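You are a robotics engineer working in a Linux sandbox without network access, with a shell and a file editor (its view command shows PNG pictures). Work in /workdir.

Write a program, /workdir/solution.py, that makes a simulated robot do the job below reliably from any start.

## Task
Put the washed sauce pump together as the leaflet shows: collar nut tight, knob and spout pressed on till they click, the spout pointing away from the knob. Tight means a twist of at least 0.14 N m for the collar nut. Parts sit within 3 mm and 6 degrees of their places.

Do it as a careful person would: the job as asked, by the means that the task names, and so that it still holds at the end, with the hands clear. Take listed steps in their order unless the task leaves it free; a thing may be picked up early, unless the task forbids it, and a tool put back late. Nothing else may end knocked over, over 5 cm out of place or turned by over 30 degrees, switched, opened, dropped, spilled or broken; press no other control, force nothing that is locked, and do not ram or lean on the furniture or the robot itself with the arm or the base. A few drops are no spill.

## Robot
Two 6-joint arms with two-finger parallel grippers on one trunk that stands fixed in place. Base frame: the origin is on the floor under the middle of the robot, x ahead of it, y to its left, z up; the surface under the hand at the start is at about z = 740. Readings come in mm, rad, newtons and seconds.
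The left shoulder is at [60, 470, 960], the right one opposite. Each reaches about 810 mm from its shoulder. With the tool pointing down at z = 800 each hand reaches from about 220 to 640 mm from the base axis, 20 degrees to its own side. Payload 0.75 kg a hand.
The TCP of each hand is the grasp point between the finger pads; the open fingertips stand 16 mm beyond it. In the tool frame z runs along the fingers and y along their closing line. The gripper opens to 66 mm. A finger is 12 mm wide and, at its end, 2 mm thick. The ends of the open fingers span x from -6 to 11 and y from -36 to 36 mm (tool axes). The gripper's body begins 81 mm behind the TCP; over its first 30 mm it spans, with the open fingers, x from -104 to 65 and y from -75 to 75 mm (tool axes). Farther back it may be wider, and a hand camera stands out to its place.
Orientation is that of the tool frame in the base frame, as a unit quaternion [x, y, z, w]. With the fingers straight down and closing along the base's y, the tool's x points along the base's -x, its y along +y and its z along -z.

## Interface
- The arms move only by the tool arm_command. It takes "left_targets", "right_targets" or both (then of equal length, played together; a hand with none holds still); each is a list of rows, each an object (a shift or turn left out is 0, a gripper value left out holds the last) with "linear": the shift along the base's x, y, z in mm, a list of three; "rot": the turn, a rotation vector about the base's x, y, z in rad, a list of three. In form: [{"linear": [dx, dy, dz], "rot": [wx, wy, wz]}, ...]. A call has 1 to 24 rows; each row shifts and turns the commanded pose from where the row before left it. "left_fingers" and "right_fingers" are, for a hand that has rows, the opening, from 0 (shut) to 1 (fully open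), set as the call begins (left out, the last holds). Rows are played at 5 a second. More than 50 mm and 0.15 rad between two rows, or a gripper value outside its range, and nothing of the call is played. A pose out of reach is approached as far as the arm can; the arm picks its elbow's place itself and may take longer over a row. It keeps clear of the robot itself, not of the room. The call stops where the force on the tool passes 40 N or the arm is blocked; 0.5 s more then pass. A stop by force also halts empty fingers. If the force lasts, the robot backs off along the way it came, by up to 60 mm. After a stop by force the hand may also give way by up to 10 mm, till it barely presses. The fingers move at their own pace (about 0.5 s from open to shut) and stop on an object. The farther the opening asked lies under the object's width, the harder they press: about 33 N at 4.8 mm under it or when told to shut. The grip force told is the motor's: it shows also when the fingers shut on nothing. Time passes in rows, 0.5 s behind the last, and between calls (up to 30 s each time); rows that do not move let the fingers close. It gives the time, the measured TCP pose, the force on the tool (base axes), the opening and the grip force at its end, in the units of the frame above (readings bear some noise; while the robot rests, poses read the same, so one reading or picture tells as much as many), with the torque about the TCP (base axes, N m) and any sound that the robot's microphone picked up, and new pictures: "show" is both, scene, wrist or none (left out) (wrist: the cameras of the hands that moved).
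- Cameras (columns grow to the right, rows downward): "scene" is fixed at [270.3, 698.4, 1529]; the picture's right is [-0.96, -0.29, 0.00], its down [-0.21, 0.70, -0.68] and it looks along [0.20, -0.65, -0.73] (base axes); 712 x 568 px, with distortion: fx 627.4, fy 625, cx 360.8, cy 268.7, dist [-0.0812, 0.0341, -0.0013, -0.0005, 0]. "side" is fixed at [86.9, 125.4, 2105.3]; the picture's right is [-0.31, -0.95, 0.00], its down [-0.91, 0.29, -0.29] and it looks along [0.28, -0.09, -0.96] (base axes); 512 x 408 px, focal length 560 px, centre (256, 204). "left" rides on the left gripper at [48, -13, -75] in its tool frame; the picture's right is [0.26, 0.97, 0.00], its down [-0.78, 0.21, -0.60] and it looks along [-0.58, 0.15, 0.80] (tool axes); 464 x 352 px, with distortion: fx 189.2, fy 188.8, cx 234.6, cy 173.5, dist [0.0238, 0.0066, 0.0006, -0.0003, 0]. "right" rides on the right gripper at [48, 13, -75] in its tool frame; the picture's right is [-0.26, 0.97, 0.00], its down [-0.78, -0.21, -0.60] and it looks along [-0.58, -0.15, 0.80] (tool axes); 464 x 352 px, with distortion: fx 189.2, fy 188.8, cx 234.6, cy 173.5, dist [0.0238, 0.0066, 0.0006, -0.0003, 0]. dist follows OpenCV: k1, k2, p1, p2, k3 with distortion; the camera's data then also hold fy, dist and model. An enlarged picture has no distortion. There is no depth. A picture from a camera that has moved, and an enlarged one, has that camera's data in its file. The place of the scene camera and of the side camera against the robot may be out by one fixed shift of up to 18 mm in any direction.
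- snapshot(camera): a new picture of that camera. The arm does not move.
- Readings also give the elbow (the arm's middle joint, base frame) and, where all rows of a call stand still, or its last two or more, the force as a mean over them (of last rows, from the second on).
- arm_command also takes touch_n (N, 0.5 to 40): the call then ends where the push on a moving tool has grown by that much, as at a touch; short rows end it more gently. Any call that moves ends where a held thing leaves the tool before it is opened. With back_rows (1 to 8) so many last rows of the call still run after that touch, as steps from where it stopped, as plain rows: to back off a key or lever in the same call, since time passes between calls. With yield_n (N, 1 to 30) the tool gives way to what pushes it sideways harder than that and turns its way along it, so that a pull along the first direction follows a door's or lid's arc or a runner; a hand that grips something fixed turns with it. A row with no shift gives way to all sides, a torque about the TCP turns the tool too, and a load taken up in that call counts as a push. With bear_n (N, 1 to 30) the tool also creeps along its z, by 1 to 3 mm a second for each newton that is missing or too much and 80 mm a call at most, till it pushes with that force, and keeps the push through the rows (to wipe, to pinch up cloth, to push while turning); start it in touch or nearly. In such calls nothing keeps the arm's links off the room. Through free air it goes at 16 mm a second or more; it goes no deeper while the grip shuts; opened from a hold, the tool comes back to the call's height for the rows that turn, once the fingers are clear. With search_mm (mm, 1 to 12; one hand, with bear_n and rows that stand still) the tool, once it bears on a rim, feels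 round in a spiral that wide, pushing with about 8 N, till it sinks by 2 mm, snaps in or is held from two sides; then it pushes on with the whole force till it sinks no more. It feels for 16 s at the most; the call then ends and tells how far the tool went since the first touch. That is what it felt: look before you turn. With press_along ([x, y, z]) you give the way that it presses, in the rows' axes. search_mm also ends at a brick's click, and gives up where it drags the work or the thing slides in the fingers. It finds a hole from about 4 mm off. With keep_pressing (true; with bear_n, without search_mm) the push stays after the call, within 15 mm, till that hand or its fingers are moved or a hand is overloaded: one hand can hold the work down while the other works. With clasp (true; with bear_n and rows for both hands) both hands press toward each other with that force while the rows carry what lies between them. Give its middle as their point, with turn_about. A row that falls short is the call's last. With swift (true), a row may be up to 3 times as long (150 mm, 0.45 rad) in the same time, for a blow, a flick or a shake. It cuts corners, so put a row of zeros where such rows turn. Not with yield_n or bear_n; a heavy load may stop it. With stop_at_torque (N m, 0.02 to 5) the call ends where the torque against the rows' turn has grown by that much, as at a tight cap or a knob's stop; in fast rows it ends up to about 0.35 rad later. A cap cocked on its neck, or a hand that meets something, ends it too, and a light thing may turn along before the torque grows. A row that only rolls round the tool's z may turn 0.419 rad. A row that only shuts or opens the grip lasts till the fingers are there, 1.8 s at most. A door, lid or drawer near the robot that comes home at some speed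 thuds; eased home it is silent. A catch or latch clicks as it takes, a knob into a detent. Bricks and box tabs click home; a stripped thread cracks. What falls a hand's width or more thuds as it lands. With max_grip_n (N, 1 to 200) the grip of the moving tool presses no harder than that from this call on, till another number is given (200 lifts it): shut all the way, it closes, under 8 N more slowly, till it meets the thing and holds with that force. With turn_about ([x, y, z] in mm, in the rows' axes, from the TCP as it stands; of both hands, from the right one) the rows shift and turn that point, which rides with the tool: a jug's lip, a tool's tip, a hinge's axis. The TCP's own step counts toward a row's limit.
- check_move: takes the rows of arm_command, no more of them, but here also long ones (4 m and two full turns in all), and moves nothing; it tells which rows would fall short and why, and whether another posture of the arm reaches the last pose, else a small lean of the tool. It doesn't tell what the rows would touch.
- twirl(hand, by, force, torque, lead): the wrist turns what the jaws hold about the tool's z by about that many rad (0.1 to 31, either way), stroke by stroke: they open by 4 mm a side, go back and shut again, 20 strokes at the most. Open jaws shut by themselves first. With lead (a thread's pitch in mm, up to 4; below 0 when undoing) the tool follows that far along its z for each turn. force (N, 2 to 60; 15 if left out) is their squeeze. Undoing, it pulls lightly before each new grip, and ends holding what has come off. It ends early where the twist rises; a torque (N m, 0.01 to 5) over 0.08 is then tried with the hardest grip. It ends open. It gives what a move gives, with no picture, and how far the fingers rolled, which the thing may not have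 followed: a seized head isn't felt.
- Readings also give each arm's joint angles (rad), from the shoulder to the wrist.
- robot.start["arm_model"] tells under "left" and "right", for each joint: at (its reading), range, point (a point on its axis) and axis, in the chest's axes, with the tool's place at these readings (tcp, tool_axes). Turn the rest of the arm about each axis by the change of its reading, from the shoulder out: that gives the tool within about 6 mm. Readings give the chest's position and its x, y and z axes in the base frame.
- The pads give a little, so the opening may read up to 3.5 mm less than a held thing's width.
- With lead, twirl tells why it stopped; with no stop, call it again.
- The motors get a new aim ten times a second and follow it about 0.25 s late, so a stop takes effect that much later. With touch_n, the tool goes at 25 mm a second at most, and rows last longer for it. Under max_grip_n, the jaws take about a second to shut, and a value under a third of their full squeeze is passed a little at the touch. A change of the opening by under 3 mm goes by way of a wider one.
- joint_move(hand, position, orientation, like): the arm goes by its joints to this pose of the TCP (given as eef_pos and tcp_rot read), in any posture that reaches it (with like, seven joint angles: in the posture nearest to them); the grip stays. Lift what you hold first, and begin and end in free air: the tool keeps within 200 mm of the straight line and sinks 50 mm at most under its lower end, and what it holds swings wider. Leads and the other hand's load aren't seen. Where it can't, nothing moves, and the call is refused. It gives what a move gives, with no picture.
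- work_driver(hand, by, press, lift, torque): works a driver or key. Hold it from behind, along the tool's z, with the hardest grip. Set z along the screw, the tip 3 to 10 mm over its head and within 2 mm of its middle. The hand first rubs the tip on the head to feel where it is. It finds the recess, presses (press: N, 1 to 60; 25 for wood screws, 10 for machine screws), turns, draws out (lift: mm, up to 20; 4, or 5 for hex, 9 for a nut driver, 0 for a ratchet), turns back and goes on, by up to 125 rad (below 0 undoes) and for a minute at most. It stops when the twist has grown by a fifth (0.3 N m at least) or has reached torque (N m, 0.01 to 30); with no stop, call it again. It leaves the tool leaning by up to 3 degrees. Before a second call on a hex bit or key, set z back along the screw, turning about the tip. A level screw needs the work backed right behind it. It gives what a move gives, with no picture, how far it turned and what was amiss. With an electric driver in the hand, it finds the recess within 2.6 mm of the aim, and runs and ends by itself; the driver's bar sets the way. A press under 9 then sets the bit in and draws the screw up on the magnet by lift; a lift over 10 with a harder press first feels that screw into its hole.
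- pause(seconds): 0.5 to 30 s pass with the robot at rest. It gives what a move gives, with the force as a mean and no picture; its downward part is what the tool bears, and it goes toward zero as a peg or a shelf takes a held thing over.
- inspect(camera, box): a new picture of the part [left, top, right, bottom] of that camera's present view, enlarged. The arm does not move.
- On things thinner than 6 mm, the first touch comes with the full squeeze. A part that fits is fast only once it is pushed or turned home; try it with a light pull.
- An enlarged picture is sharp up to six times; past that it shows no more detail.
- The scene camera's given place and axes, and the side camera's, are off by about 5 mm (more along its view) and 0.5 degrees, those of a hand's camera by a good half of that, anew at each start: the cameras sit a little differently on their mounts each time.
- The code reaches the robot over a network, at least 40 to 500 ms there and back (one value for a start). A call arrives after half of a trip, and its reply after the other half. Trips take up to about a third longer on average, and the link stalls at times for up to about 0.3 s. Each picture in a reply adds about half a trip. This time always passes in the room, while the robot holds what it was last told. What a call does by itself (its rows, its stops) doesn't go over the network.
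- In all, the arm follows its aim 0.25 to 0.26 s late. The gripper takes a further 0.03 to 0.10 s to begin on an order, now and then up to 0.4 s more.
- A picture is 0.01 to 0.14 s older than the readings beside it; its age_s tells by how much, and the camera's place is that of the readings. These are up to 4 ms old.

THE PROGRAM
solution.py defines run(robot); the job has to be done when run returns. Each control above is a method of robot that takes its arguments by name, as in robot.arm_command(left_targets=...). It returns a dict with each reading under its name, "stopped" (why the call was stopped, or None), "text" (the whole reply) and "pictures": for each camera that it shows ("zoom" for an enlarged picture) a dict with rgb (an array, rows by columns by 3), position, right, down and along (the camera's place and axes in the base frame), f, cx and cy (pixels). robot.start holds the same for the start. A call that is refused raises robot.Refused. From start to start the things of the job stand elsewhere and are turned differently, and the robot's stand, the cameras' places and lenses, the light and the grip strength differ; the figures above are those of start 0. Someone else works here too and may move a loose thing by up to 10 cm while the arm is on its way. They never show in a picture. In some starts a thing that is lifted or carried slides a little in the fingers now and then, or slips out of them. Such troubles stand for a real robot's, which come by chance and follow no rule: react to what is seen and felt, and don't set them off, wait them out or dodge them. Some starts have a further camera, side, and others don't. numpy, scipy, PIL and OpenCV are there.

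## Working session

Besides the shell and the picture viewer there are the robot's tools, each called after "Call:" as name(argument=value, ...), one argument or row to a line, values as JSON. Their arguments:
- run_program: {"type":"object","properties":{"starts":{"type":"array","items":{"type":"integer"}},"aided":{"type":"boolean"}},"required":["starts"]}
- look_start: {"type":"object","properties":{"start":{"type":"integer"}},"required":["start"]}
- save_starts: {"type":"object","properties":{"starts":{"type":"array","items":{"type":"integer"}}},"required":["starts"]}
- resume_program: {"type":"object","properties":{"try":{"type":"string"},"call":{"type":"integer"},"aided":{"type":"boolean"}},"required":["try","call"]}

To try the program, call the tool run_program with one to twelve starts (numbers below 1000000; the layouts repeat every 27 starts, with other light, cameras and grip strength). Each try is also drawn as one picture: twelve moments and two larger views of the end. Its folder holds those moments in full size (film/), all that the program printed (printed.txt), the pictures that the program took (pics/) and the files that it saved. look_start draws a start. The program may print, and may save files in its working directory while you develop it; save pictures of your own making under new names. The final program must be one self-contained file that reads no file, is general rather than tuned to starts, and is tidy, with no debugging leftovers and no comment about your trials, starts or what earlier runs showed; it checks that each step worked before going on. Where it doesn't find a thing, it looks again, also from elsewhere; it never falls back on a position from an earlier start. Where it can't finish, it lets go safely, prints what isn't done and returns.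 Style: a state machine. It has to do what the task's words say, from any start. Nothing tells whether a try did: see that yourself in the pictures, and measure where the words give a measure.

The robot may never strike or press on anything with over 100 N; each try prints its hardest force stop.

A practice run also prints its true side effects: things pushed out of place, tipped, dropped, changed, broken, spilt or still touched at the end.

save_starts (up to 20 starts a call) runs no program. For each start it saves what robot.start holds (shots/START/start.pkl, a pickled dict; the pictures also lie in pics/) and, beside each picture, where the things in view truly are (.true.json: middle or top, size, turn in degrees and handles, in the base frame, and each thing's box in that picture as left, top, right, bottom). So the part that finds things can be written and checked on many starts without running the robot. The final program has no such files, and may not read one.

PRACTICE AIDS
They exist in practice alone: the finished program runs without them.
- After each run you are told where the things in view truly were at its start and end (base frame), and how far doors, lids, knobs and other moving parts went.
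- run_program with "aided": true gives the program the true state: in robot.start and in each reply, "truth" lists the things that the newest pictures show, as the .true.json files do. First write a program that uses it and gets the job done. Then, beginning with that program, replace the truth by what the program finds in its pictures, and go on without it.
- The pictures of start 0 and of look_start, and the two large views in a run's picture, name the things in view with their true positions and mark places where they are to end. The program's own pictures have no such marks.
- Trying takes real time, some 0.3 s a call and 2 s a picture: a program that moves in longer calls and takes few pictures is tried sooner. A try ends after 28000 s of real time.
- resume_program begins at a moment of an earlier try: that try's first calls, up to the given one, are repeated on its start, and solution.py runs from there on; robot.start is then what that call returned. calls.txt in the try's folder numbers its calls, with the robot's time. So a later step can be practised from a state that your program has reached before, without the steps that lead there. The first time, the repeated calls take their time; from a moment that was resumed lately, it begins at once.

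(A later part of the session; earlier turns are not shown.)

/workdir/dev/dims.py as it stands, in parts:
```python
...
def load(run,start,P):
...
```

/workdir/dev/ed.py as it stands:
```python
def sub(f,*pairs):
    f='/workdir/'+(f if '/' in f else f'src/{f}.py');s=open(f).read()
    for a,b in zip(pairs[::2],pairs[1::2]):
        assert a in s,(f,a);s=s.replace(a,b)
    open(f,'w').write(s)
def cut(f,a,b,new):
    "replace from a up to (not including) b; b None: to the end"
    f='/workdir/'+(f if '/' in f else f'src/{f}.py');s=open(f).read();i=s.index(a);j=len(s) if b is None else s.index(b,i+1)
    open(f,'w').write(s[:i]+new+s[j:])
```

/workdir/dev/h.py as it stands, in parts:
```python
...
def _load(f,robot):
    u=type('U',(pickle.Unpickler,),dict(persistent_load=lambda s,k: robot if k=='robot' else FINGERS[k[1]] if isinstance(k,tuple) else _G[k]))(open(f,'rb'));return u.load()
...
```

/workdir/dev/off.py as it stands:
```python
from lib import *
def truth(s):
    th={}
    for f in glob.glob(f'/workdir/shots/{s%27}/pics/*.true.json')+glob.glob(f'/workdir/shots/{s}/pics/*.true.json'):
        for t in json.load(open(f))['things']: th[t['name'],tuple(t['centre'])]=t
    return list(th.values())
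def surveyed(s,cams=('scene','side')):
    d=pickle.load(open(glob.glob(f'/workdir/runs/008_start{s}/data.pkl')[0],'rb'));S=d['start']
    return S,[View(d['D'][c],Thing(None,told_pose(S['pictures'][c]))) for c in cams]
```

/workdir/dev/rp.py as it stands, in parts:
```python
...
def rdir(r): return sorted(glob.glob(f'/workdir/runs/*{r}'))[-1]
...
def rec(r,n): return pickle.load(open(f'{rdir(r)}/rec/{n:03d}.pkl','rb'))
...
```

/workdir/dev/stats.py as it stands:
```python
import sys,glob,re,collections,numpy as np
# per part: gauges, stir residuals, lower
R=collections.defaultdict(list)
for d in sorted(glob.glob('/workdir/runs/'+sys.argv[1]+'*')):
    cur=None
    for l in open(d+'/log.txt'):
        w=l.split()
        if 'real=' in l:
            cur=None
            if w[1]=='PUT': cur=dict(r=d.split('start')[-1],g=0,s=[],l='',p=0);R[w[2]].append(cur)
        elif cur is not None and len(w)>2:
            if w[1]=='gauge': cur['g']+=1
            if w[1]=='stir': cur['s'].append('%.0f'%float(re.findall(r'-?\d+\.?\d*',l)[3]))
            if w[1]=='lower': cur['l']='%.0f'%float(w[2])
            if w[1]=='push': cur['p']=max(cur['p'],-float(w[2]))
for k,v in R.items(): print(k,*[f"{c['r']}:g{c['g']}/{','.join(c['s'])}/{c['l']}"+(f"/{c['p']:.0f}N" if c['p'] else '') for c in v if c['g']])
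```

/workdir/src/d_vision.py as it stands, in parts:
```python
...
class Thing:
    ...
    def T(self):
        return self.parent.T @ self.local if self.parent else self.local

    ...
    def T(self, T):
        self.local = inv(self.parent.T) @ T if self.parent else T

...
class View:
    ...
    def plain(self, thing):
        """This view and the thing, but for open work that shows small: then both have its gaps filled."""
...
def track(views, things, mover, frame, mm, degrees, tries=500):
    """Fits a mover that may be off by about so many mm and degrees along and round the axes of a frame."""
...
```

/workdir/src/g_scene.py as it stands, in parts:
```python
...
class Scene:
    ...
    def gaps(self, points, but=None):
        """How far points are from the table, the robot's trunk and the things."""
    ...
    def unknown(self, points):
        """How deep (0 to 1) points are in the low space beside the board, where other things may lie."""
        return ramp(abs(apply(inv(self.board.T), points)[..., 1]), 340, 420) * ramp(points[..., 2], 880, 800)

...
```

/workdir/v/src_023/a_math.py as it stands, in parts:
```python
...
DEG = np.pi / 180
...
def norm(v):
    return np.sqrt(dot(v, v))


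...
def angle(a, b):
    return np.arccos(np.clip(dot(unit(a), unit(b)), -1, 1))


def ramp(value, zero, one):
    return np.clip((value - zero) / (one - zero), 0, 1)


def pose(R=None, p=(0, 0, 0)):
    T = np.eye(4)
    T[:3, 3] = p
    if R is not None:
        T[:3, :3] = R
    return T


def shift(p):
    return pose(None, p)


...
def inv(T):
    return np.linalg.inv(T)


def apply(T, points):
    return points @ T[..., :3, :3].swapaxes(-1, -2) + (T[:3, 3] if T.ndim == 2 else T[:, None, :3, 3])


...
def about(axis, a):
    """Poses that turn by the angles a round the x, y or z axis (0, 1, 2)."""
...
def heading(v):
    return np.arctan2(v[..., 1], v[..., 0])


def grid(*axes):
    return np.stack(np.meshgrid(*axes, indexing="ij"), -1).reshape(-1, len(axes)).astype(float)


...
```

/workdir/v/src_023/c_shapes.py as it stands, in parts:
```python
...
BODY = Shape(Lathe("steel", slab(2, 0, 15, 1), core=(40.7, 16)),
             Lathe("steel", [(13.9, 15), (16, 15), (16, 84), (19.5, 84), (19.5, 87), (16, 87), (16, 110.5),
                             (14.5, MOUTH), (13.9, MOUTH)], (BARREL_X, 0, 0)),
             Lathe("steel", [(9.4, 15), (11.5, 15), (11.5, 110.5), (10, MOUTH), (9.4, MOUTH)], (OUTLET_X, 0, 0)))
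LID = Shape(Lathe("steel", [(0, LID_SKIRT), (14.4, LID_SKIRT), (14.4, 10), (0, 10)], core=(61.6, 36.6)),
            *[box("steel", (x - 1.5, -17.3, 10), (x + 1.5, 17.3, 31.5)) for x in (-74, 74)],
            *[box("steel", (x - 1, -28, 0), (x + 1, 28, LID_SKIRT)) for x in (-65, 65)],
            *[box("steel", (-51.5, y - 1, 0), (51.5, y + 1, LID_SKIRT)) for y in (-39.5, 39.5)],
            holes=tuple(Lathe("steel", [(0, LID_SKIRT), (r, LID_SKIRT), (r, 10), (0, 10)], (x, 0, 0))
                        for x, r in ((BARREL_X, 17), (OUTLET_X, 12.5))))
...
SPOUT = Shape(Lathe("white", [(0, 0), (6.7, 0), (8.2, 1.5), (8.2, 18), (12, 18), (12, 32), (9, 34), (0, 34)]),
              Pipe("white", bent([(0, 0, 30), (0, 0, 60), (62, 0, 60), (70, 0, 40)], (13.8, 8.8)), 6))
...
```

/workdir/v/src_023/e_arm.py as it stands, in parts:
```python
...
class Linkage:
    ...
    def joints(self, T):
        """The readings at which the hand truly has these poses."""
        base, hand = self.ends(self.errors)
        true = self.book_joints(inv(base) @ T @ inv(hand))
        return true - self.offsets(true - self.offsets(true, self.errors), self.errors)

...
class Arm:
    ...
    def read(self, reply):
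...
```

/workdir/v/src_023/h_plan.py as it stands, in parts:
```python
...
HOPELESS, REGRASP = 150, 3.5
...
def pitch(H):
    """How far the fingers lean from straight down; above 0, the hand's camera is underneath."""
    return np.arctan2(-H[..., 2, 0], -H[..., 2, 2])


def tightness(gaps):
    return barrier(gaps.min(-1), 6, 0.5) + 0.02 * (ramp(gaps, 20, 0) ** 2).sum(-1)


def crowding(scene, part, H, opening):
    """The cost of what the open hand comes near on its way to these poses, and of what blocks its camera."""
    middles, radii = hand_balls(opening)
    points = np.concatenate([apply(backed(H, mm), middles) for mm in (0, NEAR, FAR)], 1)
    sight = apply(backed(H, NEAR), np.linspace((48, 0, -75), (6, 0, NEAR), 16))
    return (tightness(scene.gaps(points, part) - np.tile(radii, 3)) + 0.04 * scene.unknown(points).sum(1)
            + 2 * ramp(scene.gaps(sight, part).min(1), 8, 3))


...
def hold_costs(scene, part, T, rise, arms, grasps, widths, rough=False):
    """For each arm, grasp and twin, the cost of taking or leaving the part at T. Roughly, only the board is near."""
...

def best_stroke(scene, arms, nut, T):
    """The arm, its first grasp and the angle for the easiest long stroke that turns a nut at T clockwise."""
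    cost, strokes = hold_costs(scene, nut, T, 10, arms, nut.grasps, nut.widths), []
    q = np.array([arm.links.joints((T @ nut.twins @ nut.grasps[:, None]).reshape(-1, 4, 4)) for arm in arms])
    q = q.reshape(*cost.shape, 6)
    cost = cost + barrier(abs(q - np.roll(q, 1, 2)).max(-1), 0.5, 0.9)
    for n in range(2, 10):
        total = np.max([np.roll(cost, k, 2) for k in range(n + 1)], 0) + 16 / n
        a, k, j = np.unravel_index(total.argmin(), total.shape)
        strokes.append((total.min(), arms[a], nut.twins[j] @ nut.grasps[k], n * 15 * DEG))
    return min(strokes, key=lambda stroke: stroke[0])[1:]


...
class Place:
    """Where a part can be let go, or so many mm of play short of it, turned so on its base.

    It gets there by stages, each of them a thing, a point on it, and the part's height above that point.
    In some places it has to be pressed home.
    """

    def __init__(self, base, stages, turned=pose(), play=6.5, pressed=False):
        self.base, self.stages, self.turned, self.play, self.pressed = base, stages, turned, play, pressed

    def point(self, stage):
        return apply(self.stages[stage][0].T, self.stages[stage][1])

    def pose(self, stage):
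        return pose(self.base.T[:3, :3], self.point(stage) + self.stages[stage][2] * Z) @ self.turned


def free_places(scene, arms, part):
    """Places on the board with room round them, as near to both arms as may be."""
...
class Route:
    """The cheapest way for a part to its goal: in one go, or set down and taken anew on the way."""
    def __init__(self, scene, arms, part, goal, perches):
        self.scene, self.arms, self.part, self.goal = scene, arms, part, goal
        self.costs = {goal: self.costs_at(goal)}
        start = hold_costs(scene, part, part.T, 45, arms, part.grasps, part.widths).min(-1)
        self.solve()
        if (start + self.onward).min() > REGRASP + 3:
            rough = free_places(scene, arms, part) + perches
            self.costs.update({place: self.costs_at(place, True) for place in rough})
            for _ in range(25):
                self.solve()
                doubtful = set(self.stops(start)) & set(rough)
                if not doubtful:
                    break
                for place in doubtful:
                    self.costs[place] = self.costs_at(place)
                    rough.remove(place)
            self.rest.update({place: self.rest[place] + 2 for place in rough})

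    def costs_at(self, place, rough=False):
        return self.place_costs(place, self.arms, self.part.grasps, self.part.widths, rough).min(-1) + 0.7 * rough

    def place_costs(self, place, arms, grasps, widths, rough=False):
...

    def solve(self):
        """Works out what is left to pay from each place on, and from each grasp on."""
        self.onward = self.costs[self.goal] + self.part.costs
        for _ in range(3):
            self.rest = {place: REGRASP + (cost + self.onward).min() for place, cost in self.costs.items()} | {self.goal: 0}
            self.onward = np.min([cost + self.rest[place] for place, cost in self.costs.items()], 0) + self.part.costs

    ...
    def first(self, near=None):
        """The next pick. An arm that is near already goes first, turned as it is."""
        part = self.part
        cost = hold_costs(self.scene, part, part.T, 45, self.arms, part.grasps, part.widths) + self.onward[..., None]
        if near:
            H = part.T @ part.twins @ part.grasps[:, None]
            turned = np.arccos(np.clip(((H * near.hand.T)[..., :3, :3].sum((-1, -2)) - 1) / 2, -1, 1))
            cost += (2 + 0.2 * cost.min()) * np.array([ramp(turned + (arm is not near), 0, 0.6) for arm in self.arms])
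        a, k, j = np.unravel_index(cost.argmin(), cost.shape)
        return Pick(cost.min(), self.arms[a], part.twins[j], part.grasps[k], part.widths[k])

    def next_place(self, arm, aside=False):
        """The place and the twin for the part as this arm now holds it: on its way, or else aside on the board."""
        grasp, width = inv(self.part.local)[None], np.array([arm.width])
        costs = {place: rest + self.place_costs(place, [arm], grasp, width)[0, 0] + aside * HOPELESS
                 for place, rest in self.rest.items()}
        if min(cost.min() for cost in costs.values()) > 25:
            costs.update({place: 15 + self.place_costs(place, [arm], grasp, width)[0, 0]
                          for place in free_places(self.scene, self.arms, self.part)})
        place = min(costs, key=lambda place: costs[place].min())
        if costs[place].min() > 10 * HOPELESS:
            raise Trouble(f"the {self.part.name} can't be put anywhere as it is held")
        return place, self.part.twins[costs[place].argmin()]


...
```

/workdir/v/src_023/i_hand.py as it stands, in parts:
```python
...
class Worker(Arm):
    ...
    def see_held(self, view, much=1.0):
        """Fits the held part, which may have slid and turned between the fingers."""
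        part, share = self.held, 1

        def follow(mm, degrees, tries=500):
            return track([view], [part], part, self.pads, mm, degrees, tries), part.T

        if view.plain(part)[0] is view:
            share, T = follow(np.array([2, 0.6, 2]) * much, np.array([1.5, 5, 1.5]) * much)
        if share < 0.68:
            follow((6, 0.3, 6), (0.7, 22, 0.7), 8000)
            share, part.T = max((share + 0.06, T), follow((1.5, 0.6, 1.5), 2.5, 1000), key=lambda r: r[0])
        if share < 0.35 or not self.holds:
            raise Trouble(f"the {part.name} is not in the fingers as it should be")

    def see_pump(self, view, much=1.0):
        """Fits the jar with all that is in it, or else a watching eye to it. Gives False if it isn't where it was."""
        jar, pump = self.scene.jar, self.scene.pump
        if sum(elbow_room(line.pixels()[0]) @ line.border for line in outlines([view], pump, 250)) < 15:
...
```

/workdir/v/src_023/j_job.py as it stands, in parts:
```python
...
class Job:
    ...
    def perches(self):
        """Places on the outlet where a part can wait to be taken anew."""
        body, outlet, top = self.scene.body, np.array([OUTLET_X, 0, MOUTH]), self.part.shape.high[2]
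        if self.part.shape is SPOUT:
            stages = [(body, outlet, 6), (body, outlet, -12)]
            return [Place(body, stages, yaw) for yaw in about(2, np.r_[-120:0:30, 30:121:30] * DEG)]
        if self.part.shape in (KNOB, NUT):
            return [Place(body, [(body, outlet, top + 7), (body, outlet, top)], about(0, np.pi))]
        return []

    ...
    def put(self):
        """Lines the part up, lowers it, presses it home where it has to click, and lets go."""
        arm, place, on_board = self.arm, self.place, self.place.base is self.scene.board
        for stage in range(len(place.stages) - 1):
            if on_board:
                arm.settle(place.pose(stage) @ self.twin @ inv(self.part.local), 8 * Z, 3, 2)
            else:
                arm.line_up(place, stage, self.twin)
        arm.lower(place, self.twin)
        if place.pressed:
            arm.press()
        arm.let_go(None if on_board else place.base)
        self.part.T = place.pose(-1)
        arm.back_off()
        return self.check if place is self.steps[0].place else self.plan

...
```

```bash
cd /workdir; cat > /tmp/t9.py <<'E'
exec(open('/workdir/dev/ov.py').read())
for d in sorted(glob.glob('/workdir/runs/02[23]_start*')):
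    r=os.path.basename(d);L=[l.split() for l in open(d+'/log.txt') if 'real=' in l];o=[]
    for a,b,c in zip(L,L[1:],L[2:]):
        if a[1]=='TAKE' and b[1]=='CARRY' and a[2] in sys.argv[1:]:
            S=pickle.load(open(f'{d}/dbg/{int(b[0]):03d}.pkl','rb'));nm='pump body' if a[2]=='pump' else a[2];T=[t[1] for t in S['things'] if t[0]==nm][0]
            F=sorted(S['fingers'],key=lambda f:norm(f[:3,3]-S['eye'][:3,3]))[:2];H=pose(F[0][:3,:3],(F[0][:3,3]+F[1][:3,3])/2)
            sh=BODY if a[2]=='pump' else LID
            lever=np.cross(apply(T,sh.middle)-apply(H,np.array([3,0,9.])),Z)@H[:3,1];at=apply(inv(T)@H,np.array([3,0,9.]))
            tl=[t['tilt'] for n in range(int(b[0]),int(c[0])+4) for t in rec(r,n)[2].get('truth') or [] if t['name'].endswith(nm)]
            rp=rec(r,int(b[0])-1)[2];f=max(rp['left_grasp_force'],rp['right_grasp_force'])
            o.append('z%d lev%d F%d t%s'%(at[2],abs(lever),f,max(tl+[0])))
    print(r[-2:],' | '.join(o))
E
python3 /tmp/t9.py pump; python3 /tmp/t9.py lid
```

```text
27 z101 lev8 F32 t81 | z101 lev6 F31 t44 | z100 lev0 F31 t8 | z101 lev13 F31 t1
28 z101 lev0 F26 t2
30 z102 lev16 F23 t12
34 z100 lev0 F33 t1
41 z101 lev6 F32 t2 | z101 lev5 F32 t1
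43 z100 lev7 F25 t68 | z102 lev0 F25 t2
45 z99 lev8 F24 t32 | z100 lev6 F24 t2
46 z100 lev15 F33 t1
31 z101 lev7 F33 t1
33 z101 lev7 F28 t1
35 z102 lev7 F33 t77 | z101 lev5 F32 t1
36 z101 lev1 F33 t1
37 z100 lev2 F21 t16 | z100 lev6 F20 t36 | z99 lev6 F19 t1
38 z103 lev6 F32 t1
39 z101 lev1 F28 t1 | z100 lev0 F28 t51 | z102 lev1 F29 t1
40 z99 lev8 F30 t1
27 z22 lev1 F32 t4
28 z20 lev0 F26 t4
30 z21 lev0 F23 t1 | z21 lev2 F24 t1
34 z22 lev0 F33 t7
41 z22 lev0 F33 t6 | z24 lev0 F32 t5 | z20 lev0 F33 t1
43 z21 lev0 F26 t1
45 z22 lev0 F24 t1 | z22 lev1 F24 t2
46 z20 lev1 F32 t4 | z22 lev0 F33 t1
31 z21 lev1 F33 t13
33 z25 lev0 F28 t2 | z20 lev1 F27 t1
35 z23 lev0 F33 t1 | z21 lev0 F33 t1
36 z20 lev0 F33 t2
37 z22 lev0 F19 t62
38 z21 lev0 F32 t1 | z22 lev1 F32 t25
39 z22 lev3 F28 t1
40 z21 lev1 F29 t1 | z22 lev1 F30 t25
```

```bash
cd /workdir; cat > /tmp/t10.py <<'E'
exec(open('/workdir/dev/ov.py').read())
for d in sorted(glob.glob('/workdir/runs/02[23]_start*')):
    r=os.path.basename(d);L=[l.split() for l in open(d+'/log.txt') if 'real=' in l];o=[]
    for a,b,c in zip(L,L[1:],L[2:]):
        if a[1]=='TAKE' and b[1]=='CARRY' and a[2] in sys.argv[1:]:
            J=_load(f'{d}/ck/{int(b[0]):03d}_carry.pkl',SPY);A=J.arm;p=J.part;R=A.hand.T[:3,:3];com=apply(p.local,p.shape.middle)-(3,0,9);m=[];n=int(b[0])+1;q0=A.q
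            while n<int(c[0]):
                nm,k,rp=rec(r,n);n+=1
                if nm=='arm_command' and A.name+'_targets' in k:
                    for row in k[A.name+'_targets']:
                        R=Rotation.from_rotvec(row['rot']).as_matrix()@R;m.append((abs(np.cross(R@com,Z)@R[:,1]),angle(R@p.local[:3,2],Z)/DEG))
                    q=np.delete(rp[A.name+'_joint angles'],2)
            o.append('lev%d tilt%d rows%d q6 %.1f>%.1f'%(*np.max(m,0),len(m),q0[5],q[5]))
    print(r[-2:],' | '.join(o))
E
python3 /tmp/t10.py pump;python3 /tmp/t10.py lid
```

```text
27 lev42 tilt104 rows71 q6 0.7>-1.9 | lev46 tilt84 rows65 q6 1.0>-1.9 | lev13 tilt19 rows40 q6 1.5>-0.6 | lev16 tilt12 rows20 q6 -1.4>0.2
28 lev3 tilt5 rows13 q6 -1.1>-1.8
30 lev29 tilt18 rows20 q6 1.4>0.1
34 lev3 tilt6 rows21 q6 -0.9>0.8
41 lev14 tilt23 rows23 q6 1.0>-1.2 | lev15 tilt12 rows13 q6 -0.1>0.6
43 lev43 tilt110 rows65 q6 1.3>-1.7 | lev7 tilt17 rows16 q6 -1.0>-1.7
45 lev42 tilt65 rows62 q6 0.9>-1.6 | lev7 tilt13 rows17 q6 -1.1>-2.0
46 lev19 tilt5 rows22 q6 1.3>0.3
31 lev14 tilt11 rows21 q6 1.1>0.6
33 lev16 tilt12 rows19 q6 -0.5>0.6
35 lev46 tilt95 rows67 q6 1.5>-1.5 | lev8 tilt5 rows14 q6 -1.3>-1.9
36 lev10 tilt13 rows22 q6 -0.2>-1.5
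37 lev18 tilt15 rows24 q6 0.9>-0.6 | lev41 tilt58 rows59 q6 1.2>-1.7 | lev10 tilt12 rows24 q6 -1.3>0.6
38 lev10 tilt5 rows17 q6 0.3>0.5
39 lev4 tilt11 rows14 q6 -0.7>-1.0 | lev43 tilt104 rows66 q6 1.4>-1.7 | lev3 tilt12 rows16 q6 -1.0>-1.7
40 lev11 tilt4 rows13 q6 0.5>0.4
27 lev2 tilt12 rows29 q6 -2.5>0.7
28 lev1 tilt13 rows31 q6 -2.6>0.6
30 lev0 tilt15 rows17 q6 0.4>1.0 | lev2 tilt12 rows17 q6 1.3>0.7
34 lev1 tilt13 rows32 q6 -1.4>1.4
41 lev1 tilt17 rows24 q6 -0.0>-1.5 | lev1 tilt10 rows13 q6 0.3>1.0 | lev0 tilt12 rows13 q6 1.3>0.9
43 lev1 tilt4 rows16 q6 1.4>0.6
45 lev0 tilt12 rows21 q6 1.6>1.2 | lev2 tilt13 rows29 q6 -1.1>1.2
46 lev1 tilt14 rows14 q6 1.2>0.8 | lev0 tilt12 rows14 q6 1.1>0.6
31 lev2 tilt17 rows29 q6 -1.4>1.0
33 lev0 tilt4 rows14 q6 -1.5>-0.1 | lev1 tilt13 rows22 q6 -0.6>0.9
35 lev2 tilt14 rows19 q6 -0.8>-1.8 | lev1 tilt14 rows19 q6 -0.1>0.8
36 lev1 tilt10 rows18 q6 2.2>0.9
37 lev7 tilt75 rows72 q6 1.3>-1.8
38 lev0 tilt8 rows14 q6 -1.4>-0.1 | lev5 tilt29 rows46 q6 -2.3>1.4
39 lev3 tilt15 rows25 q6 -0.7>0.9
40 lev1 tilt6 rows10 q6 -0.8>0.0 | lev4 tilt29 rows48 q6 -2.5>1.5
```

```bash
cd /workdir; sed -i "s/o.append('lev%d tilt%d rows%d q6 %.1f>%.1f'%(\*np.max(m,0),len(m),q0\[5\],q\[5\]))/len(m)>44 and print(r,b[0],'lev%d tilt%d rows%d'%(*np.max(m,0),len(m)),q0,q,'pitch %d'%(pitch(A.hand.T)\/DEG),'cost %.1f'%J.pick.cost)/; s/^    print(r\[-2:\].*//" /tmp/t10.py; python3 /tmp/t10.py pump lid plunger spout knob collar ring spring ball
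```

```text
022_start27 58 lev42 tilt104 rows71 [0.5 0.3 2.2 2.  0.6 0.7] [ 1.   0.8  0.9 -0.9  0.8 -1.9] pitch -59 cost 2.5
022_start27 111 lev46 tilt84 rows65 [0.3 0.7 1.4 1.1 1.5 1. ] [ 1.   0.8  0.9 -1.   0.8 -1.9] pitch -61 cost 2.5
022_start27 264 lev0 tilt162 rows80 [ 1.   0.9  1.  -0.1  1.  -2.7] [0.7 0.8 1.  0.3 1.1 2.5] pitch -15 cost 1.1
022_start27 669 lev0 tilt176 rows45 [0.5 0.9 1.2 1.9 1.2 0.9] [ 1.   0.7  1.4 -2.4  0.7  2.6] pitch -90 cost 4.5
022_start27 704 lev33 tilt141 rows71 [0.5 0.9 1.2 1.3 0.5 2.7] [ 1.3  0.9  1.3 -0.9  1.3  0.1] pitch -35 cost 13.8
022_start28 141 lev2 tilt178 rows49 [ 0.9  0.7  1.3 -0.1  1.1  0.4] [ 0.9  0.8  1.  -0.3  0.8 -2.6] pitch -1 cost 0.8
022_start30 119 lev0 tilt172 rows45 [ 0.5  0.5  1.7 -0.   1.   2.7] [ 0.7  0.8  1.  -0.3  0.9 -2.6] pitch 0 cost 1.3
022_start30 212 lev20 tilt61 rows65 [ 0.9  0.6  1.4 -0.7  1.3 -1.2] [0.6 0.7 1.  0.4 0.9 2.5] pitch -38 cost 1.7
022_start43 18 lev43 tilt110 rows65 [0.4 0.7 1.5 1.7 0.4 1.3] [ 1.   0.7  1.2 -1.   0.7 -1.7] pitch -59 cost 3.5
022_start43 122 lev1 tilt172 rows61 [0.8 0.6 1.4 0.2 1.  1.5] [ 0.9  0.8  1.  -0.7  0.5 -2.2] pitch -6 cost 1.7
022_start43 156 lev1 tilt166 rows50 [ 1.   0.9  0.9  0.1  1.1 -0.4] [0.7 0.8 0.9 0.2 1.  2.7] pitch 14 cost 1.0
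022_start45 24 lev42 tilt65 rows62 [-0.   0.7  1.4  1.   1.6  0.9] [ 0.9  0.8  1.  -1.1  1.1 -1.6] pitch -60 cost 2.6
022_start45 195 lev0 tilt173 rows59 [0.7 0.7 1.4 0.  1.1 1.4] [ 0.8  0.8  1.  -0.6  0.7 -2.2] pitch 0 cost 1.0
022_start45 224 lev0 tilt175 rows46 [ 0.6  0.6  1.5 -0.   1.  -1. ] [0.6 0.7 1.  0.3 0.9 2.6] pitch -1 cost 1.0
023_start33 288 lev23 tilt75 rows77 [0.6 1.1 0.6 0.3 0.9 2.6] [ 0.9  0.6  1.1 -0.5  1.  -2.3] pitch -37 cost 3.0
023_start35 155 lev46 tilt95 rows67 [0.2 1.1 0.8 1.3 1.1 1.5] [ 0.9  0.8  1.  -1.2  1.2 -1.5] pitch -67 cost 2.8
023_start35 387 lev22 tilt86 rows76 [ 1.1  0.9  1.  -0.6  0.7 -2.2] [0.6 0.8 0.9 0.4 0.9 2.6] pitch -44 cost 2.3
023_start35 729 lev4 tilt126 rows50 [ 0.2  1.   0.8  0.2  1.6 -2.3] [0.3 1.  1.1 1.8 1.3 1.1] pitch 13 cost 10.6
023_start36 105 lev0 tilt178 rows47 [0.7 0.7 1.4 0.  1.1 0.2] [ 0.8  0.9  0.8 -0.3  0.7 -2.6] pitch 0 cost 1.4
023_start36 139 lev0 tilt175 rows56 [ 0.8  0.8  1.2  0.1  1.1 -2.5] [0.6 0.8 0.9 0.3 0.8 2.7] pitch 0 cost 0.9
023_start36 212 lev37 tilt71 rows63 [ 0.9  0.8  1.2 -0.8  1.5 -1. ] [0.7 0.7 0.9 0.3 0.8 2.6] pitch -45 cost 2.1
023_start37 154 lev41 tilt58 rows59 [0.5 0.5 1.5 0.9 1.2 1.2] [ 1.   0.7  0.9 -0.8  1.3 -1.7] pitch -44 cost 2.0
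023_start37 242 lev7 tilt75 rows72 [0.1 0.9 1.1 1.  1.4 1.3] [ 1.1  1.   0.7 -0.9  1.1 -1.8] pitch -53 cost 3.2
023_start38 112 lev5 tilt29 rows46 [ 0.3  0.8  1.6  2.   0.5 -2.3] [ 1.1  1.   0.8 -1.1  1.   1.4] pitch 59 cost 5.4
023_start39 62 lev43 tilt104 rows66 [0.5 0.8 1.3 1.3 0.9 1.4] [ 0.8  0.8  1.  -1.   0.8 -1.7] pitch -61 cost 2.6
023_start39 262 lev0 tilt146 rows78 [ 0.9  1.   0.9 -0.3  0.8 -2.5] [0.6 0.9 0.9 0.6 0.6 2.3] pitch -30 cost 1.8
023_start39 342 lev22 tilt119 rows48 [ 1.1  0.9  0.9 -0.1  1.2  1.2] [ 0.8  0.9  1.3 -2.1  1.  -0.7] pitch 7 cost 4.9
023_start40 100 lev4 tilt29 rows48 [ 0.4  0.7  1.7  2.3  0.4 -2.5] [ 1.   0.9  0.9 -1.   1.   1.5] pitch 59 cost 5.0
```

```bash
cd /workdir; cat dev/t_plan.py dev/lay.py; python3 - <<'E'
import sys;sys.path.insert(0,'dev')
from ed import *
sub('h_plan','''        self.costs = {goal: self.costs_at(goal)}
        start = hold_costs(scene, part, part.T, 45, arms, part.grasps, part.widths).min(-1)
        self.solve()
        if (start + self.onward).min() > REGRASP + 3:
            rough = free_places(scene, arms, part) + perches
            self.costs.update({place: self.costs_at(place, True) for place in rough})
''','''        self.last, self.costs, self.rest, self.detour = self.costs_at(goal), {}, {goal: 0}, np.inf
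        start = hold_costs(scene, part, part.T, 45, arms, part.grasps, part.widths).min(-1)
        if (start + self.straight(part.T)).min() > REGRASP + 3:
            rough = free_places(scene, arms, part) + perches
            self.costs = {place: [self.costs_at(place, True), self.straight(place.pose(-1))] for place in rough}
''','''                    self.costs[place] = self.costs_at(place)
''','''                    self.costs[place][0] = self.costs_at(place)
''')
cut('h_plan','    def solve(self):','        if near:','''    def straight(self, T):
        """For each arm and grasp, what is left to pay if the part goes from T straight to its goal."""
        return self.last + self.part.costs + tumble(self.part, T, self.goal.pose(-1), self.arms, self.part.grasps)

    def solve(self):
        """Works out what is left to pay from each place on, and in each grasp if the part is set down first."""
        self.detour = np.inf
        for _ in range(3):
            for place, (cost, straight) in self.costs.items():
                self.rest[place] = REGRASP + (cost + np.minimum(straight, self.detour)).min()
                self.detour = np.minimum(self.detour, cost + self.rest[place] + self.part.costs)

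    def stops(self, cost):
        """The places on the cheapest way on from a pick with these costs."""
        places, straight = [], self.straight(self.part.T)
        while (cost + self.detour).min() < (cost + straight).min() and len(places) < 4:
            best = (cost + self.detour).argmin()
            places.append(min(self.costs, key=lambda place: self.costs[place][0].flat[best] + self.rest[place]))
            cost, straight = self.costs[places[-1]]
        return places

    def first(self, near=None):
        """The next pick. An arm that is near already goes first, turned as it is."""
        part = self.part
        cost = hold_costs(self.scene, part, part.T, 45, self.arms, part.grasps, part.widths)
        cost += np.minimum(self.straight(part.T), self.detour)[..., None]
''')
sub('h_plan','''        costs = {place: rest + self.place_costs(place, [arm], grasp, width)[0, 0] + aside * HOPELESS
                 for place, rest in self.rest.items()}
''','''        costs = {place: rest + self.place_costs(place, [arm], grasp, width)[0, 0] + aside * HOPELESS
                 + np.sum(tumble(self.part, self.part.T, place.pose(-1), [arm], grasp)) for place, rest in self.rest.items()}
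''','''def best_stroke(''','''def tumble(part, T, to, arms, grasps):
    """For each arm and grasp, the cost of a roll of the wrist that tips a heavy part over between two poses."""
    if not part.weight:
        return 0
    q = np.array([[arm.links.joints(end @ grasps) for end in (T, to)] for arm in arms])
    return 2.5 * part.weight * ramp(np.ptp(q[..., 3] + q[..., 5], axis=1), 3.6, 4.4)


def best_stroke(''','''    return (tightness(scene.gaps(points, part) - np.tile(radii, 3)) + 0.04 * scene.unknown(points).sum(1)
            + 2 * ramp(scene.gaps(sight, part).min(1), 8, 3))''','''    jaws = apply(H, np.linspace((3, -opening / 2, 9), (3, opening / 2, 9), 18))
    return (tightness(scene.gaps(points, part) - np.tile(radii, 3)) + 0.04 * scene.unknown(points).sum(1)
            + 2 * ramp(scene.gaps(sight, part).min(1), 8, 3) + HOPELESS * (scene.gaps(jaws, part).min(1) < 0))''',
'''"""The cost of what the open hand comes near on its way to these poses, and of what blocks its camera."""''',
'''"""The cost of what the open hand comes near on its way to these poses, and of what blocks its camera or its jaws."""''')
sub('i_hand','''            share, part.T = max((share + 0.06, T), follow((1.5, 0.6, 1.5), 2.5, 1000), key=lambda r: r[0])
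''','''            share, part.T = max((share + 0.06, T), follow((1.5, 0.6, 1.5), 2.5, 1000), key=lambda r: r[0])
''')
cut('i_hand','''        part, share = self.held, 1
''','''        if share < 0.35 or not self.holds:''','''        part, share = self.held, 1
        slips = [((6, 0.3, 6), (0.7, 22, 0.7))] + [((1.5, 0.6, 1.5), (9, 4, 9))] * (part.shape in (BODY, SPOUT))

        def follow(mm, degrees, tries=500):
            return track([view], [part], part, self.pads, mm, degrees, tries), part.T

        if view.plain(part)[0] is view:
            share, T = follow(np.array([2, 0.6, 2]) * much, np.array([1.5, 5, 1.5]) * much)
        if share < 0.68:
            results = [(share + 0.065, T)]
            for slip in slips:
                part.T = T
                follow(*slip, 7000)
                results.append(follow((1.5, 0.6, 1.5), 2.5, 1000))
            share, part.T = max(results, key=lambda r: r[0])
''')
E
```

```text
import sys,time; sys.path.insert(0,'/workdir/dev')
from off import *
class R: pass
for s in map(int,sys.argv[1:]):
    S,V=surveyed(s);r=R();r.start=S;J=Job(r)
    f=f'/workdir/v/scene{s}.pkl'
    W=J.scene=Scene(V)
    if os.path.exists(f):
        for t,T in zip([W.leaflet]+W.parts,pickle.load(open(f,'rb'))): t.local=T
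    else:
        W.find_leaflet(V)
        for p in W.parts: W.find(V,p)
        pickle.dump([t.local for t in [W.leaflet]+W.parts],open(f,'wb'))
    if W.jar.T[1,0]>0: W.jar.T=W.jar.T@about(2,np.pi)
    if s==0: W.knob.T=turn(np.pi*X,W.knob.middle)@W.knob.T
    J.steps=leaflet_steps(W);print('start',s,W.jar.T[:2,3])
    while J.steps:
        p=J.part;o=[];t0=time.time()
        for i in range(4):
            rt=Route(W,J.arms,p,J.steps[0].place,J.perches());k=rt.first();A=k.arm;H=p.T@k.twin@k.grasp
            A.hand.T=H;p.parent=A.hand;p.local=inv(k.grasp);A.width=k.width
            c=0;pl,tw=rt.next_place(A);H2=pl.pose(-1)@tw@k.grasp
            o.append(f"{A.name[0]} {k.cost:.1f} {pitch(H)/DEG:.0f}>{pitch(H2)/DEG:.0f}")
            p.parent=None;p.T=pl.pose(-1)
            if pl is J.steps[0].place: break
        p.parent=J.steps[0].place.base;p.local=J.steps[0].seat;J.steps.pop(0)
        if len(o)>1 or k.cost>4: print(f'  {p.name[-6:]:6} {time.time()-t0:.1f}s',' | '.join(o))
exec(open('/workdir/dev/rp.py').read())
def truth0(s):
    th={}
    for f in glob.glob(f'/workdir/shots/{s%27}/pics/*.true.json'):
        for t in json.load(open(f))['things']: th[t['name'],tuple(t['centre'])]=t
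    return list(th.values())
def layout(s):
    "a Job at its first plan, in the true frame"
    f=f'/workdir/v/lay{s}.pkl';Spy(None,0,'/workdir/v/rp')
    if not os.path.exists(f):
        c=[x for x in sorted(glob.glob(f'/workdir/runs/*_start{s}/ck/0[0-5]?_plan.pkl'),key=lambda x:(-int(x.split('/')[3][:3]),x)) if int(x.split('/')[3][:3])>=19]
        if c: W=_load(c[0],SPY).scene;L=[t.local for t in [W.board,W.leaflet]+W.parts]
        else:
            d=pickle.load(open(f'/workdir/runs/008_start{s}/data.pkl','rb'));W=Scene([View(d['D'][c],Thing(None,told_pose(d['start']['pictures'][c]))) for c in('scene','side')]);L=[W.board.T]+pickle.load(open(f'/workdir/v/scene{s}.pkl','rb'))
        B=shift([t for t in truth0(s) if 'board' in t['name']][0]['centre'][:2]+[752])@inv(L[0])
        pickle.dump([None if T is None else B@T for T in L],open(f,'wb'))
    r=types.SimpleNamespace(start=pickle.load(open(f'/workdir/shots/{s}/start.pkl','rb')));J=Job(r)
    global board_in
    L=pickle.load(open(f,'rb'));old=board_in;board_in=lambda v:L[0];W=Scene([J.cameras[0].first]);board_in=old
    for t,T in zip([W.board,W.leaflet]+W.parts,L): t.local=T
    if W.jar.T[1,0]>0: W.jar.T=W.jar.T@about(2,np.pi)
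    J.scene=J.arms[0].scene=J.arms[1].scene=W;J.steps=leaflet_steps(W);return J
ALL=[s for s in range(20) if s!=13]
```

```bash
cd /workdir; python3 - <<'E'
import sys;sys.path.insert(0,'dev')
from ed import *
sub('h_plan','''np.linspace((3, -opening / 2, 9), (3, opening / 2, 9), 18))''','''grid([3], np.outer((1, -1), opening / 2 - np.arange(1, 5)).ravel(), [9]))''')
E
cat > dev/t_plan.py <<'E'
exec(open('/workdir/dev/ov.py').read())
for r in sys.argv[1:]:
    J=_load(sorted(glob.glob(rdir(r)+'/ck/*_plan.pkl'))[0],SPY);W=J.scene;print(r,W.jar.T[:2,3].round(),end=': ')
    while J.steps:
        p=J.part;o=[];t0=time.time()
        for i in range(4):
            rt=Route(W,J.arms,p,J.steps[0].place,J.perches());k=rt.first();A=k.arm;H=p.T@k.twin@k.grasp
            A.hand.T=H;p.parent=A.hand;p.local=inv(k.grasp);A.width=k.width
            pl,tw=rt.next_place(A);H2=pl.pose(-1)@tw@k.grasp
            o.append(f"{A.name[0]}{k.width} {k.cost:.1f} {pitch(H)/DEG:.0f}>{pitch(H2)/DEG:.0f}")
            p.parent=None;p.T=pl.pose(-1)
            if pl is J.steps[0].place: break
            if p.shape is SPOUT and pl.base is W.body: p.T=shift(-5*Z)@p.T
        p.parent=J.steps[0].place.base;p.local=J.steps[0].seat;J.steps.pop(0)
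        if len(o)>1 or k.cost>6: print(f'\n  {p.name[-6:]:6} {time.time()-t0:.0f}s',' | '.join(o),end='')
    print(flush=True)
E
python3 dev/t_plan.py 023_start{31,33,35,36,37} 022_start{27,45} > /tmp/o1 2>&1 & python3 dev/t_plan.py 023_start{38,39,40} 022_start{28,30,41,34} > /tmp/o2 2>&1; wait; cat /tmp/o1 /tmp/o2
```

```text
023_start31 [527. -35.]: 
  spout  4s r12 6.2 43>15 | r24 0.7 30>30
023_start33 [494. -12.]: 
  lid    1s l4 3.9 -7>-7 | l4 0.3 23>22
023_start35 [579. -60.]: 
  lid    1s l4 4.9 30>30 | r4 0.5 30>30
  spout  2s r24 10.2 13>-90 | r24 1.9 52>53
023_start36 [562.   7.]: 
  spout  3s r24 6.1 30>37 | r24 1.6 52>53
023_start37 [517.  42.]: 
  p body 5s r32 7.2 29>45 | l32 2.6 23>22
  ar nut 1s l45 8.1 26>45
  spout  8s r24 10.8 18>17 | r24 6.9 -43>60 | r24 1.6 52>53
022_start27 [511.  17.]: 
  knob   3s l36 10.9 37>37 | r36 4.6 -90>90
  spout  9s l16 16.1 -33>-33 | r24 6.9 -43>60 | r24 1.5 52>53
022_start45 [577. -41.]: 
  spout  5s r24 8.0 34>-68 | r24 1.6 52>53
023_start38 [518. -99.]: 
  lid    1s l4 8.1 16>15 | l4 4.5 52>53
  ar nut 5s r45 12.4 6>22 | r45 7.4 -90>90
  spout  3s r24 6.0 -42>60 | r24 1.0 38>37
023_start39 [622.  42.]: 
  p body 5s r23 7.2 30>30 | l32 3.3 45>45
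  spout  10s r12 29.0 -29>99 | r24 20.9 60>60 | l12 13.5 -90>13 | l24 2.3 -36>67
023_start40 [523. -91.]: 
  lid    0s l4 8.6 8>7 | l4 5.1 60>60
  spout  3s r24 5.7 -28>53 | r24 1.0 30>30
022_start28 [527.  43.]: 
  spout  5s r24 7.9 -35>68 | r24 1.7 53>53
022_start30 [571. -92.]: 
  lid    1s l4 4.4 7>7 | r4 0.8 30>30
  spout  3s r24 6.8 -42>60 | r24 1.5 53>53
022_start41 [516. -13.]: 
  p body 8s l32 5.5 -1>0 | r23 2.0 30>30
  lid    1s l4 4.2 0>0 | r4 0.7 30>30
  spout  5s r12 6.9 9>29 | r24 0.8 37>37
022_start34 [437. -53.]: 
  spout  4s r24 6.2 -38>52 | r24 1.0 30>29
```

```bash
cd /workdir; cat > /tmp/t11.py <<'E'
exec(open('/workdir/dev/ov.py').read())
f=[f for f in sorted(glob.glob(rdir('023_start39')+'/ck/*_plan.pkl')) if 670<int(os.path.basename(f)[:3])<684][0]
J=_load(f,SPY);W=J.scene;p=J.part;print(p.name,p.T)
rt=Route(W,J.arms,p,J.steps[0].place,J.perches())
at=apply(p.grasps,np.array([[3,0,10.]]))[:,0];kind=np.where(at[:,0]>20,3,np.where(p.widths==24,0,np.where(p.widths==16,1,2)))
by=lambda c:np.array([[min(c[a,kind==k].min(),999) for k in range(4)] for a in range(2)]).round(1).tolist()
start=hold_costs(W,p,p.T,45,J.arms,p.grasps,p.widths).min(-1)
print('start',by(start));print('goal',by(rt.last))
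for pl in rt.costs:
    if pl.base is W.body: print('perch',round(heading(pl.turned[:,0])/DEG),by(rt.costs_at(pl)),round(rt.rest[pl],1))
B=sorted([pl for pl in rt.costs if pl.base is W.board],key=lambda pl:rt.rest[pl])
for pl in B[:5]: print(pl.point(-1),pl.pose(-1)[:3,2],by(rt.costs[pl][0]),rt.rest[pl])
print([(pl.point(-1),pl.pose(-1)[:3,2],pl.pose(-1)[:3,0]) for pl in rt.stops(start)])
E
python3 /tmp/t11.py
```

```text
spout [[   0.7   -0.4   -0.7  432.6]
 [  -0.7   -0.    -0.7 -151.3]
 [   0.3    0.9   -0.3  761.9]
 [   0.     0.     0.     1. ]]
start [[89.6, 1.3, 999.0, 999.0], [1.2, 0.2, 0.4, 0.3]]
goal [[1.7, 155.9, 2.0, 21.6], [2.4, 159.2, 3.6, 21.9]]
perch -120 [[69.7, 222.8, 20.9, 0.6], [1.6, 156.9, 2.0, 0.7]] 28.0
perch -90 [[1.6, 156.3, 2.0, 0.4], [2.2, 186.4, 199.6, 0.7]] 21.4
perch -60 [[68.7, 157.5, 999.0, 0.4], [1.4, 405.2, 2.0, 0.7]] 20.2
perch -30 [[2.0, 155.7, 2.2, 0.9], [1.6, 156.9, 2.0, 0.6]] 13.7
perch 30 [[1.6, 155.7, 2.0, 0.9], [1.4, 156.9, 2.2, 0.9]] 13.6
perch 60 [[1.6, 155.7, 2.0, 2.1], [1.4, 156.9, 2.0, 1.0]] 10.2
perch 90 [[1.6, 155.7, 2.0, 4.3], [1.4, 156.9, 2.0, 1.5]] 15.3
perch 120 [[1.6, 155.7, 2.0, 3.7], [1.4, 156.9, 2.0, 2.6]] 22.8
[482.2  27.9 752. ] [-1.   0.  -0.2] [[0.3, 0.2, 0.6, 5.8], [0.3, 0.2, 0.7, 40.4]] 5.6140114042316025
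[482.2  27.9 752. ] [-0.7  0.7 -0.2] [[0.2, 0.2, 0.5, 4.6], [1.0, 0.2, 2.7, 56.4]] 5.869304212529659
[482.2  27.9 752. ] [ 0.   1.  -0.2] [[0.7, 0.7, 1.0, 5.2], [0.9, 0.8, 4.9, 999.0]] 8.197461310641419
[482.5  87.9 752. ] [ 0.   1.  -0.2] [[0.7, 0.7, 0.8, 4.1], [1.1, 0.9, 82.0, 999.0]] 8.197461310641419
[482.5  87.9 752. ] [-1.   0.  -0.2] [[0.7, 0.8, 1.0, 4.1], [2.9, 1.1, 6.5, 53.4]] 8.197461310641419
[(array([621.3,  13. , 873. ]), array([ 0., -0.,  1.]), array([-0.9, -0.5,  0. ])), (array([621.3,  13. , 873. ]), array([ 0., -0.,  1.]), array([-0.5, -0.8,  0. ])), (array([482.2,  27.9, 752. ]), array([-1. ,  0. , -0.2]), array([0., 1., 0.]))]
```

```bash
cd /workdir; python3 - <<'E'
import sys;sys.path.insert(0,'dev')
from ed import *
sub('j_job','''            stages = [(body, outlet, 6), (body, outlet, -12)]
            return [Place(body, stages, yaw) for yaw in about(2, np.r_[-120:0:30, 30:121:30] * DEG)]
''','''            stages = [(body, outlet, 6), (body, outlet, -12)]
            return [Place(body, stages, yaw, sinks=5) for yaw in about(2, np.r_[-120:121:30, -15, 15] * DEG)]
''','''        self.part.T = place.pose(-1)
''','''        self.part.T = shift(-place.sinks * Z) @ place.pose(-1)
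''')
sub('h_plan','''    In some places it has to be pressed home.
    """

    def __init__(self, base, stages, turned=pose(), play=6.5, pressed=False):
        self.base, self.stages, self.turned, self.play, self.pressed = base, stages, turned, play, pressed
''','''    In some places it has to be pressed home, in some it sinks by itself.
    """

    def __init__(self, base, stages, turned=pose(), play=6.5, pressed=False, sinks=0):
        self.base, self.stages, self.turned, self.play, self.pressed, self.sinks = base, stages, turned, play, pressed, sinks
''')
E
python3 dev/t_plan.py 023_start{39,35,37} > /tmp/o1 2>&1 & python3 dev/t_plan.py  022_start{27,41,45} > /tmp/o2 2>&1; wait; cat /tmp/o1 /tmp/o2; python3 dev/stats.py 023
```

```text
023_start39 [622.  42.]: 
  p body 7s r23 7.2 30>30 | l32 3.3 45>45
  spout  7s r12 18.8 -29>99 | r12 10.5 60>60 | l24 3.0 67>67
023_start35 [579. -60.]: 
  lid    1s l4 4.9 30>30 | r4 0.5 30>30
  spout  4s r24 10.2 13>-90 | r24 1.9 52>53
023_start37 [517.  42.]: 
  p body 7s r32 7.2 29>45 | l32 2.6 23>22
  ar nut 1s l45 8.1 26>45
  spout  7s r24 10.8 18>17 | r24 6.9 -43>60 | r24 1.6 52>53
022_start27 [511.  17.]: 
  knob   3s l36 10.9 37>37 | r36 4.6 -90>90
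  spout  9s l16 16.1 -33>-33 | r24 6.9 -43>60 | r24 1.5 52>53
022_start41 [516. -13.]: 
  p body 8s l32 5.5 -1>0 | r23 2.0 30>30
  lid    1s l4 4.2 0>0 | r4 0.7 30>30
  spout  5s r12 6.9 9>29 | r24 0.8 37>37
022_start45 [577. -41.]: 
  spout  3s r24 8.0 34>-68 | r24 1.6 52>53
pump 31:g2/-2/1 33:g3/-2/4 35:g5/-0/2 36:g2/-1/0 37:g1// 37:g2/-0/2 38:g4/0/2 39:g5/2/2 40:g3/0/3
lid 31:g2/8,4/3 33:g2/-0/2 35:g2/8,-1/3 36:g2/0/3 37:g1/7,-3/2 38:g3/8,0/10 39:g2/-1/2 40:g2/8,-1/4
ball 31:g1//-0 31:g2//-0 33:g1//0 33:g2//0 35:g2//3 35:g2//0 36:g2//1 36:g1//0 37:g1//-1 37:g2//-2 38:g1//-2 38:g1//-2 39:g2//1 39:g2//1 40:g2//-1 40:g3//1
spring 31:g2/-0/0 33:g4/2/3 35:g2/2/0 36:g2/1/1 37:g5/2/0 38:g1/0/1 39:g5/4/3 40:g2/1/-1
plunger 31:g2/1/1 33:g2/0/1 35:g2/-0/1 36:g2/2/2 37:g2/2/1 38:g3/-0/1 39:g2/1/1 40:g2/-2/1
collar 31:g3/-1/-0 33:g4/1/-0 35:g4/-0/1 36:g7/3/2 37:g5/-0/-0 38:g8/-0/1 39:g4/-0/-0 40:g4/-0/-0
ring 31:g1/4/2 31:g2/-2/-0 33:g1/-0/1 33:g3/-1/1 35:g3/-4/-1 35:g1/-0/1 36:g3/-3/1 36:g2/-1/-0 37:g2/0/0 37:g1/0/1 38:g1/0/2 38:g2/1/1 39:g2/-1/1 39:g2/-0/2 40:g4/-5/12 40:g2/-2/2
knob 31:g2/-1/1/4N 33:g1/0/1/4N 35:g1/1/1/4N 36:g3/1/1/4N 37:g2/1/1/4N 38:g2/2/1/4N 39:g2/-0/0/4N 40:g2/0/0
spout 31:g3/2/2 31:g2/1/1/4N 33:g2/2/3/4N 35:g2/3,6/6 35:g2/2/2/4N 36:g1/-2/-2 36:g2/-1/1/4N 37:g4/4/5 37:g6/4/7/20N 38:g2/1/1 38:g2/0/1/4N 39:g2/-0/-0 40:g2/-0/-0 40:g2/1/1/4N
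```

```bash
cd /workdir; cat runs/0*/log.txt | grep ' ! ' | sed 's/^ *[0-9]* *//; s/[0-9.]\+/N/g' | cut -c1-220 | sort | uniq -c | sort -rn | head -20; cat runs/0{19,20,21,22,23}*/log.txt | grep TROUBLE | sed 's/^ *[0-9]* *//; s/[0-9.]\+/N/g' | cut -c1-120 | sort | uniq -c | sort -rn | head -30
```

```text
     78 ! left joints allow a turn about the tool's z of: [N, -N]
     36 ! heard: snap
     24 ! right joints allow a turn about the tool's z of: [N, -N]
     21 ! stops so far: N, the hardest at N N
     17 ! taken
     14 ! heard: thud
      4 ! N times; it has an f, cx and cy of its own
      2 ! stops so far: N, the hardest at N N / stopped in row N (right hand): the force on the tool passed its limit at N N (the readings are from after the stop); the commanded pose is now the measured one
      2 ! left_mean force: [-N, N, N] / right_mean force: [-N, -N, -N] / left joints allow a turn about the tool's z of: [N, -N]
      1 ! stops so far: N, the hardest at N N / stopped in row N (left hand): the force on the tool passed its limit at N N (the readings are from after the stop); the commanded pose is now the measured one
      1 ! stopped in row N (left hand): the held thing left the tool; the commanded pose is now the measured one
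      1 ! stopped in row N (left hand): the force on the tool passed its limit at N N (the readings are from after the stop); the commanded pose is now the measured one
      1 ! left_mean force: [N, N, N] / right_mean force: [-N, N, N] / left joints allow a turn about the tool's z of: [N, -N]
      1 ! left_mean force: [N, N, N] / right_mean force: [-N, N, -N] / left joints allow a turn about the tool's z of: [N, -N] / heard: thud
      1 ! left_mean force: [N, N, N] / right_mean force: [-N, N, -N] / left joints allow a turn about the tool's z of: [N, -N]
      1 ! left_mean force: [N, N, N] / right_mean force: [-N, -N, -N] / left joints allow a turn about the tool's z of: [N, -N]
      1 ! left_mean force: [N, -N, N] / right_mean force: [-N, N, N] / left joints allow a turn about the tool's z of: [N, -N]
      1 ! left_mean force: [N, -N, N] / right_mean force: [-N, -N, -N] / left joints allow a turn about the tool's z of: [N, -N]
      1 ! left_mean force: [-N, N, N] / right_mean force: [-N, N, N] / left joints allow a turn about the tool's z of: [N, -N]
      1 ! left_mean force: [-N, N, N] / right_mean force: [-N, N, -N] / left joints allow a turn about the tool's z of: [N, -N]
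      7 TROUBLE the lid doesn't go in
      5 TROUBLE the spring is not where it was
      4 TROUBLE the lid doesn't go down
      4 TROUBLE the fingers shut to N mm on the spout
      3 TROUBLE the spring doesn't go in
      3 TROUBLE the spring doesn't go down
      3 TROUBLE the spout doesn't click
      3 TROUBLE the pump body is not where it was
      3 TROUBLE neither hand can get at the ring
      2 TROUBLE the spout is nowhere to be seen
      2 TROUBLE the spout is not where it was
      2 TROUBLE the ring doesn't go down
      2 TROUBLE the collar nut is not where it was
      2 TROUBLE neither hand can get at the spout
      1 TROUBLE the spout doesn't go down
      1 TROUBLE the pump body is nowhere to be seen
      1 TROUBLE the pump body can't be lined up
      1 TROUBLE the left arm was stopped in row N (left hand): the held thing left the tool; the commanded pose is now the measu
      1 TROUBLE the left arm was stopped in row N (left hand): the force on the tool passed its limit at N N (the readings are f
```

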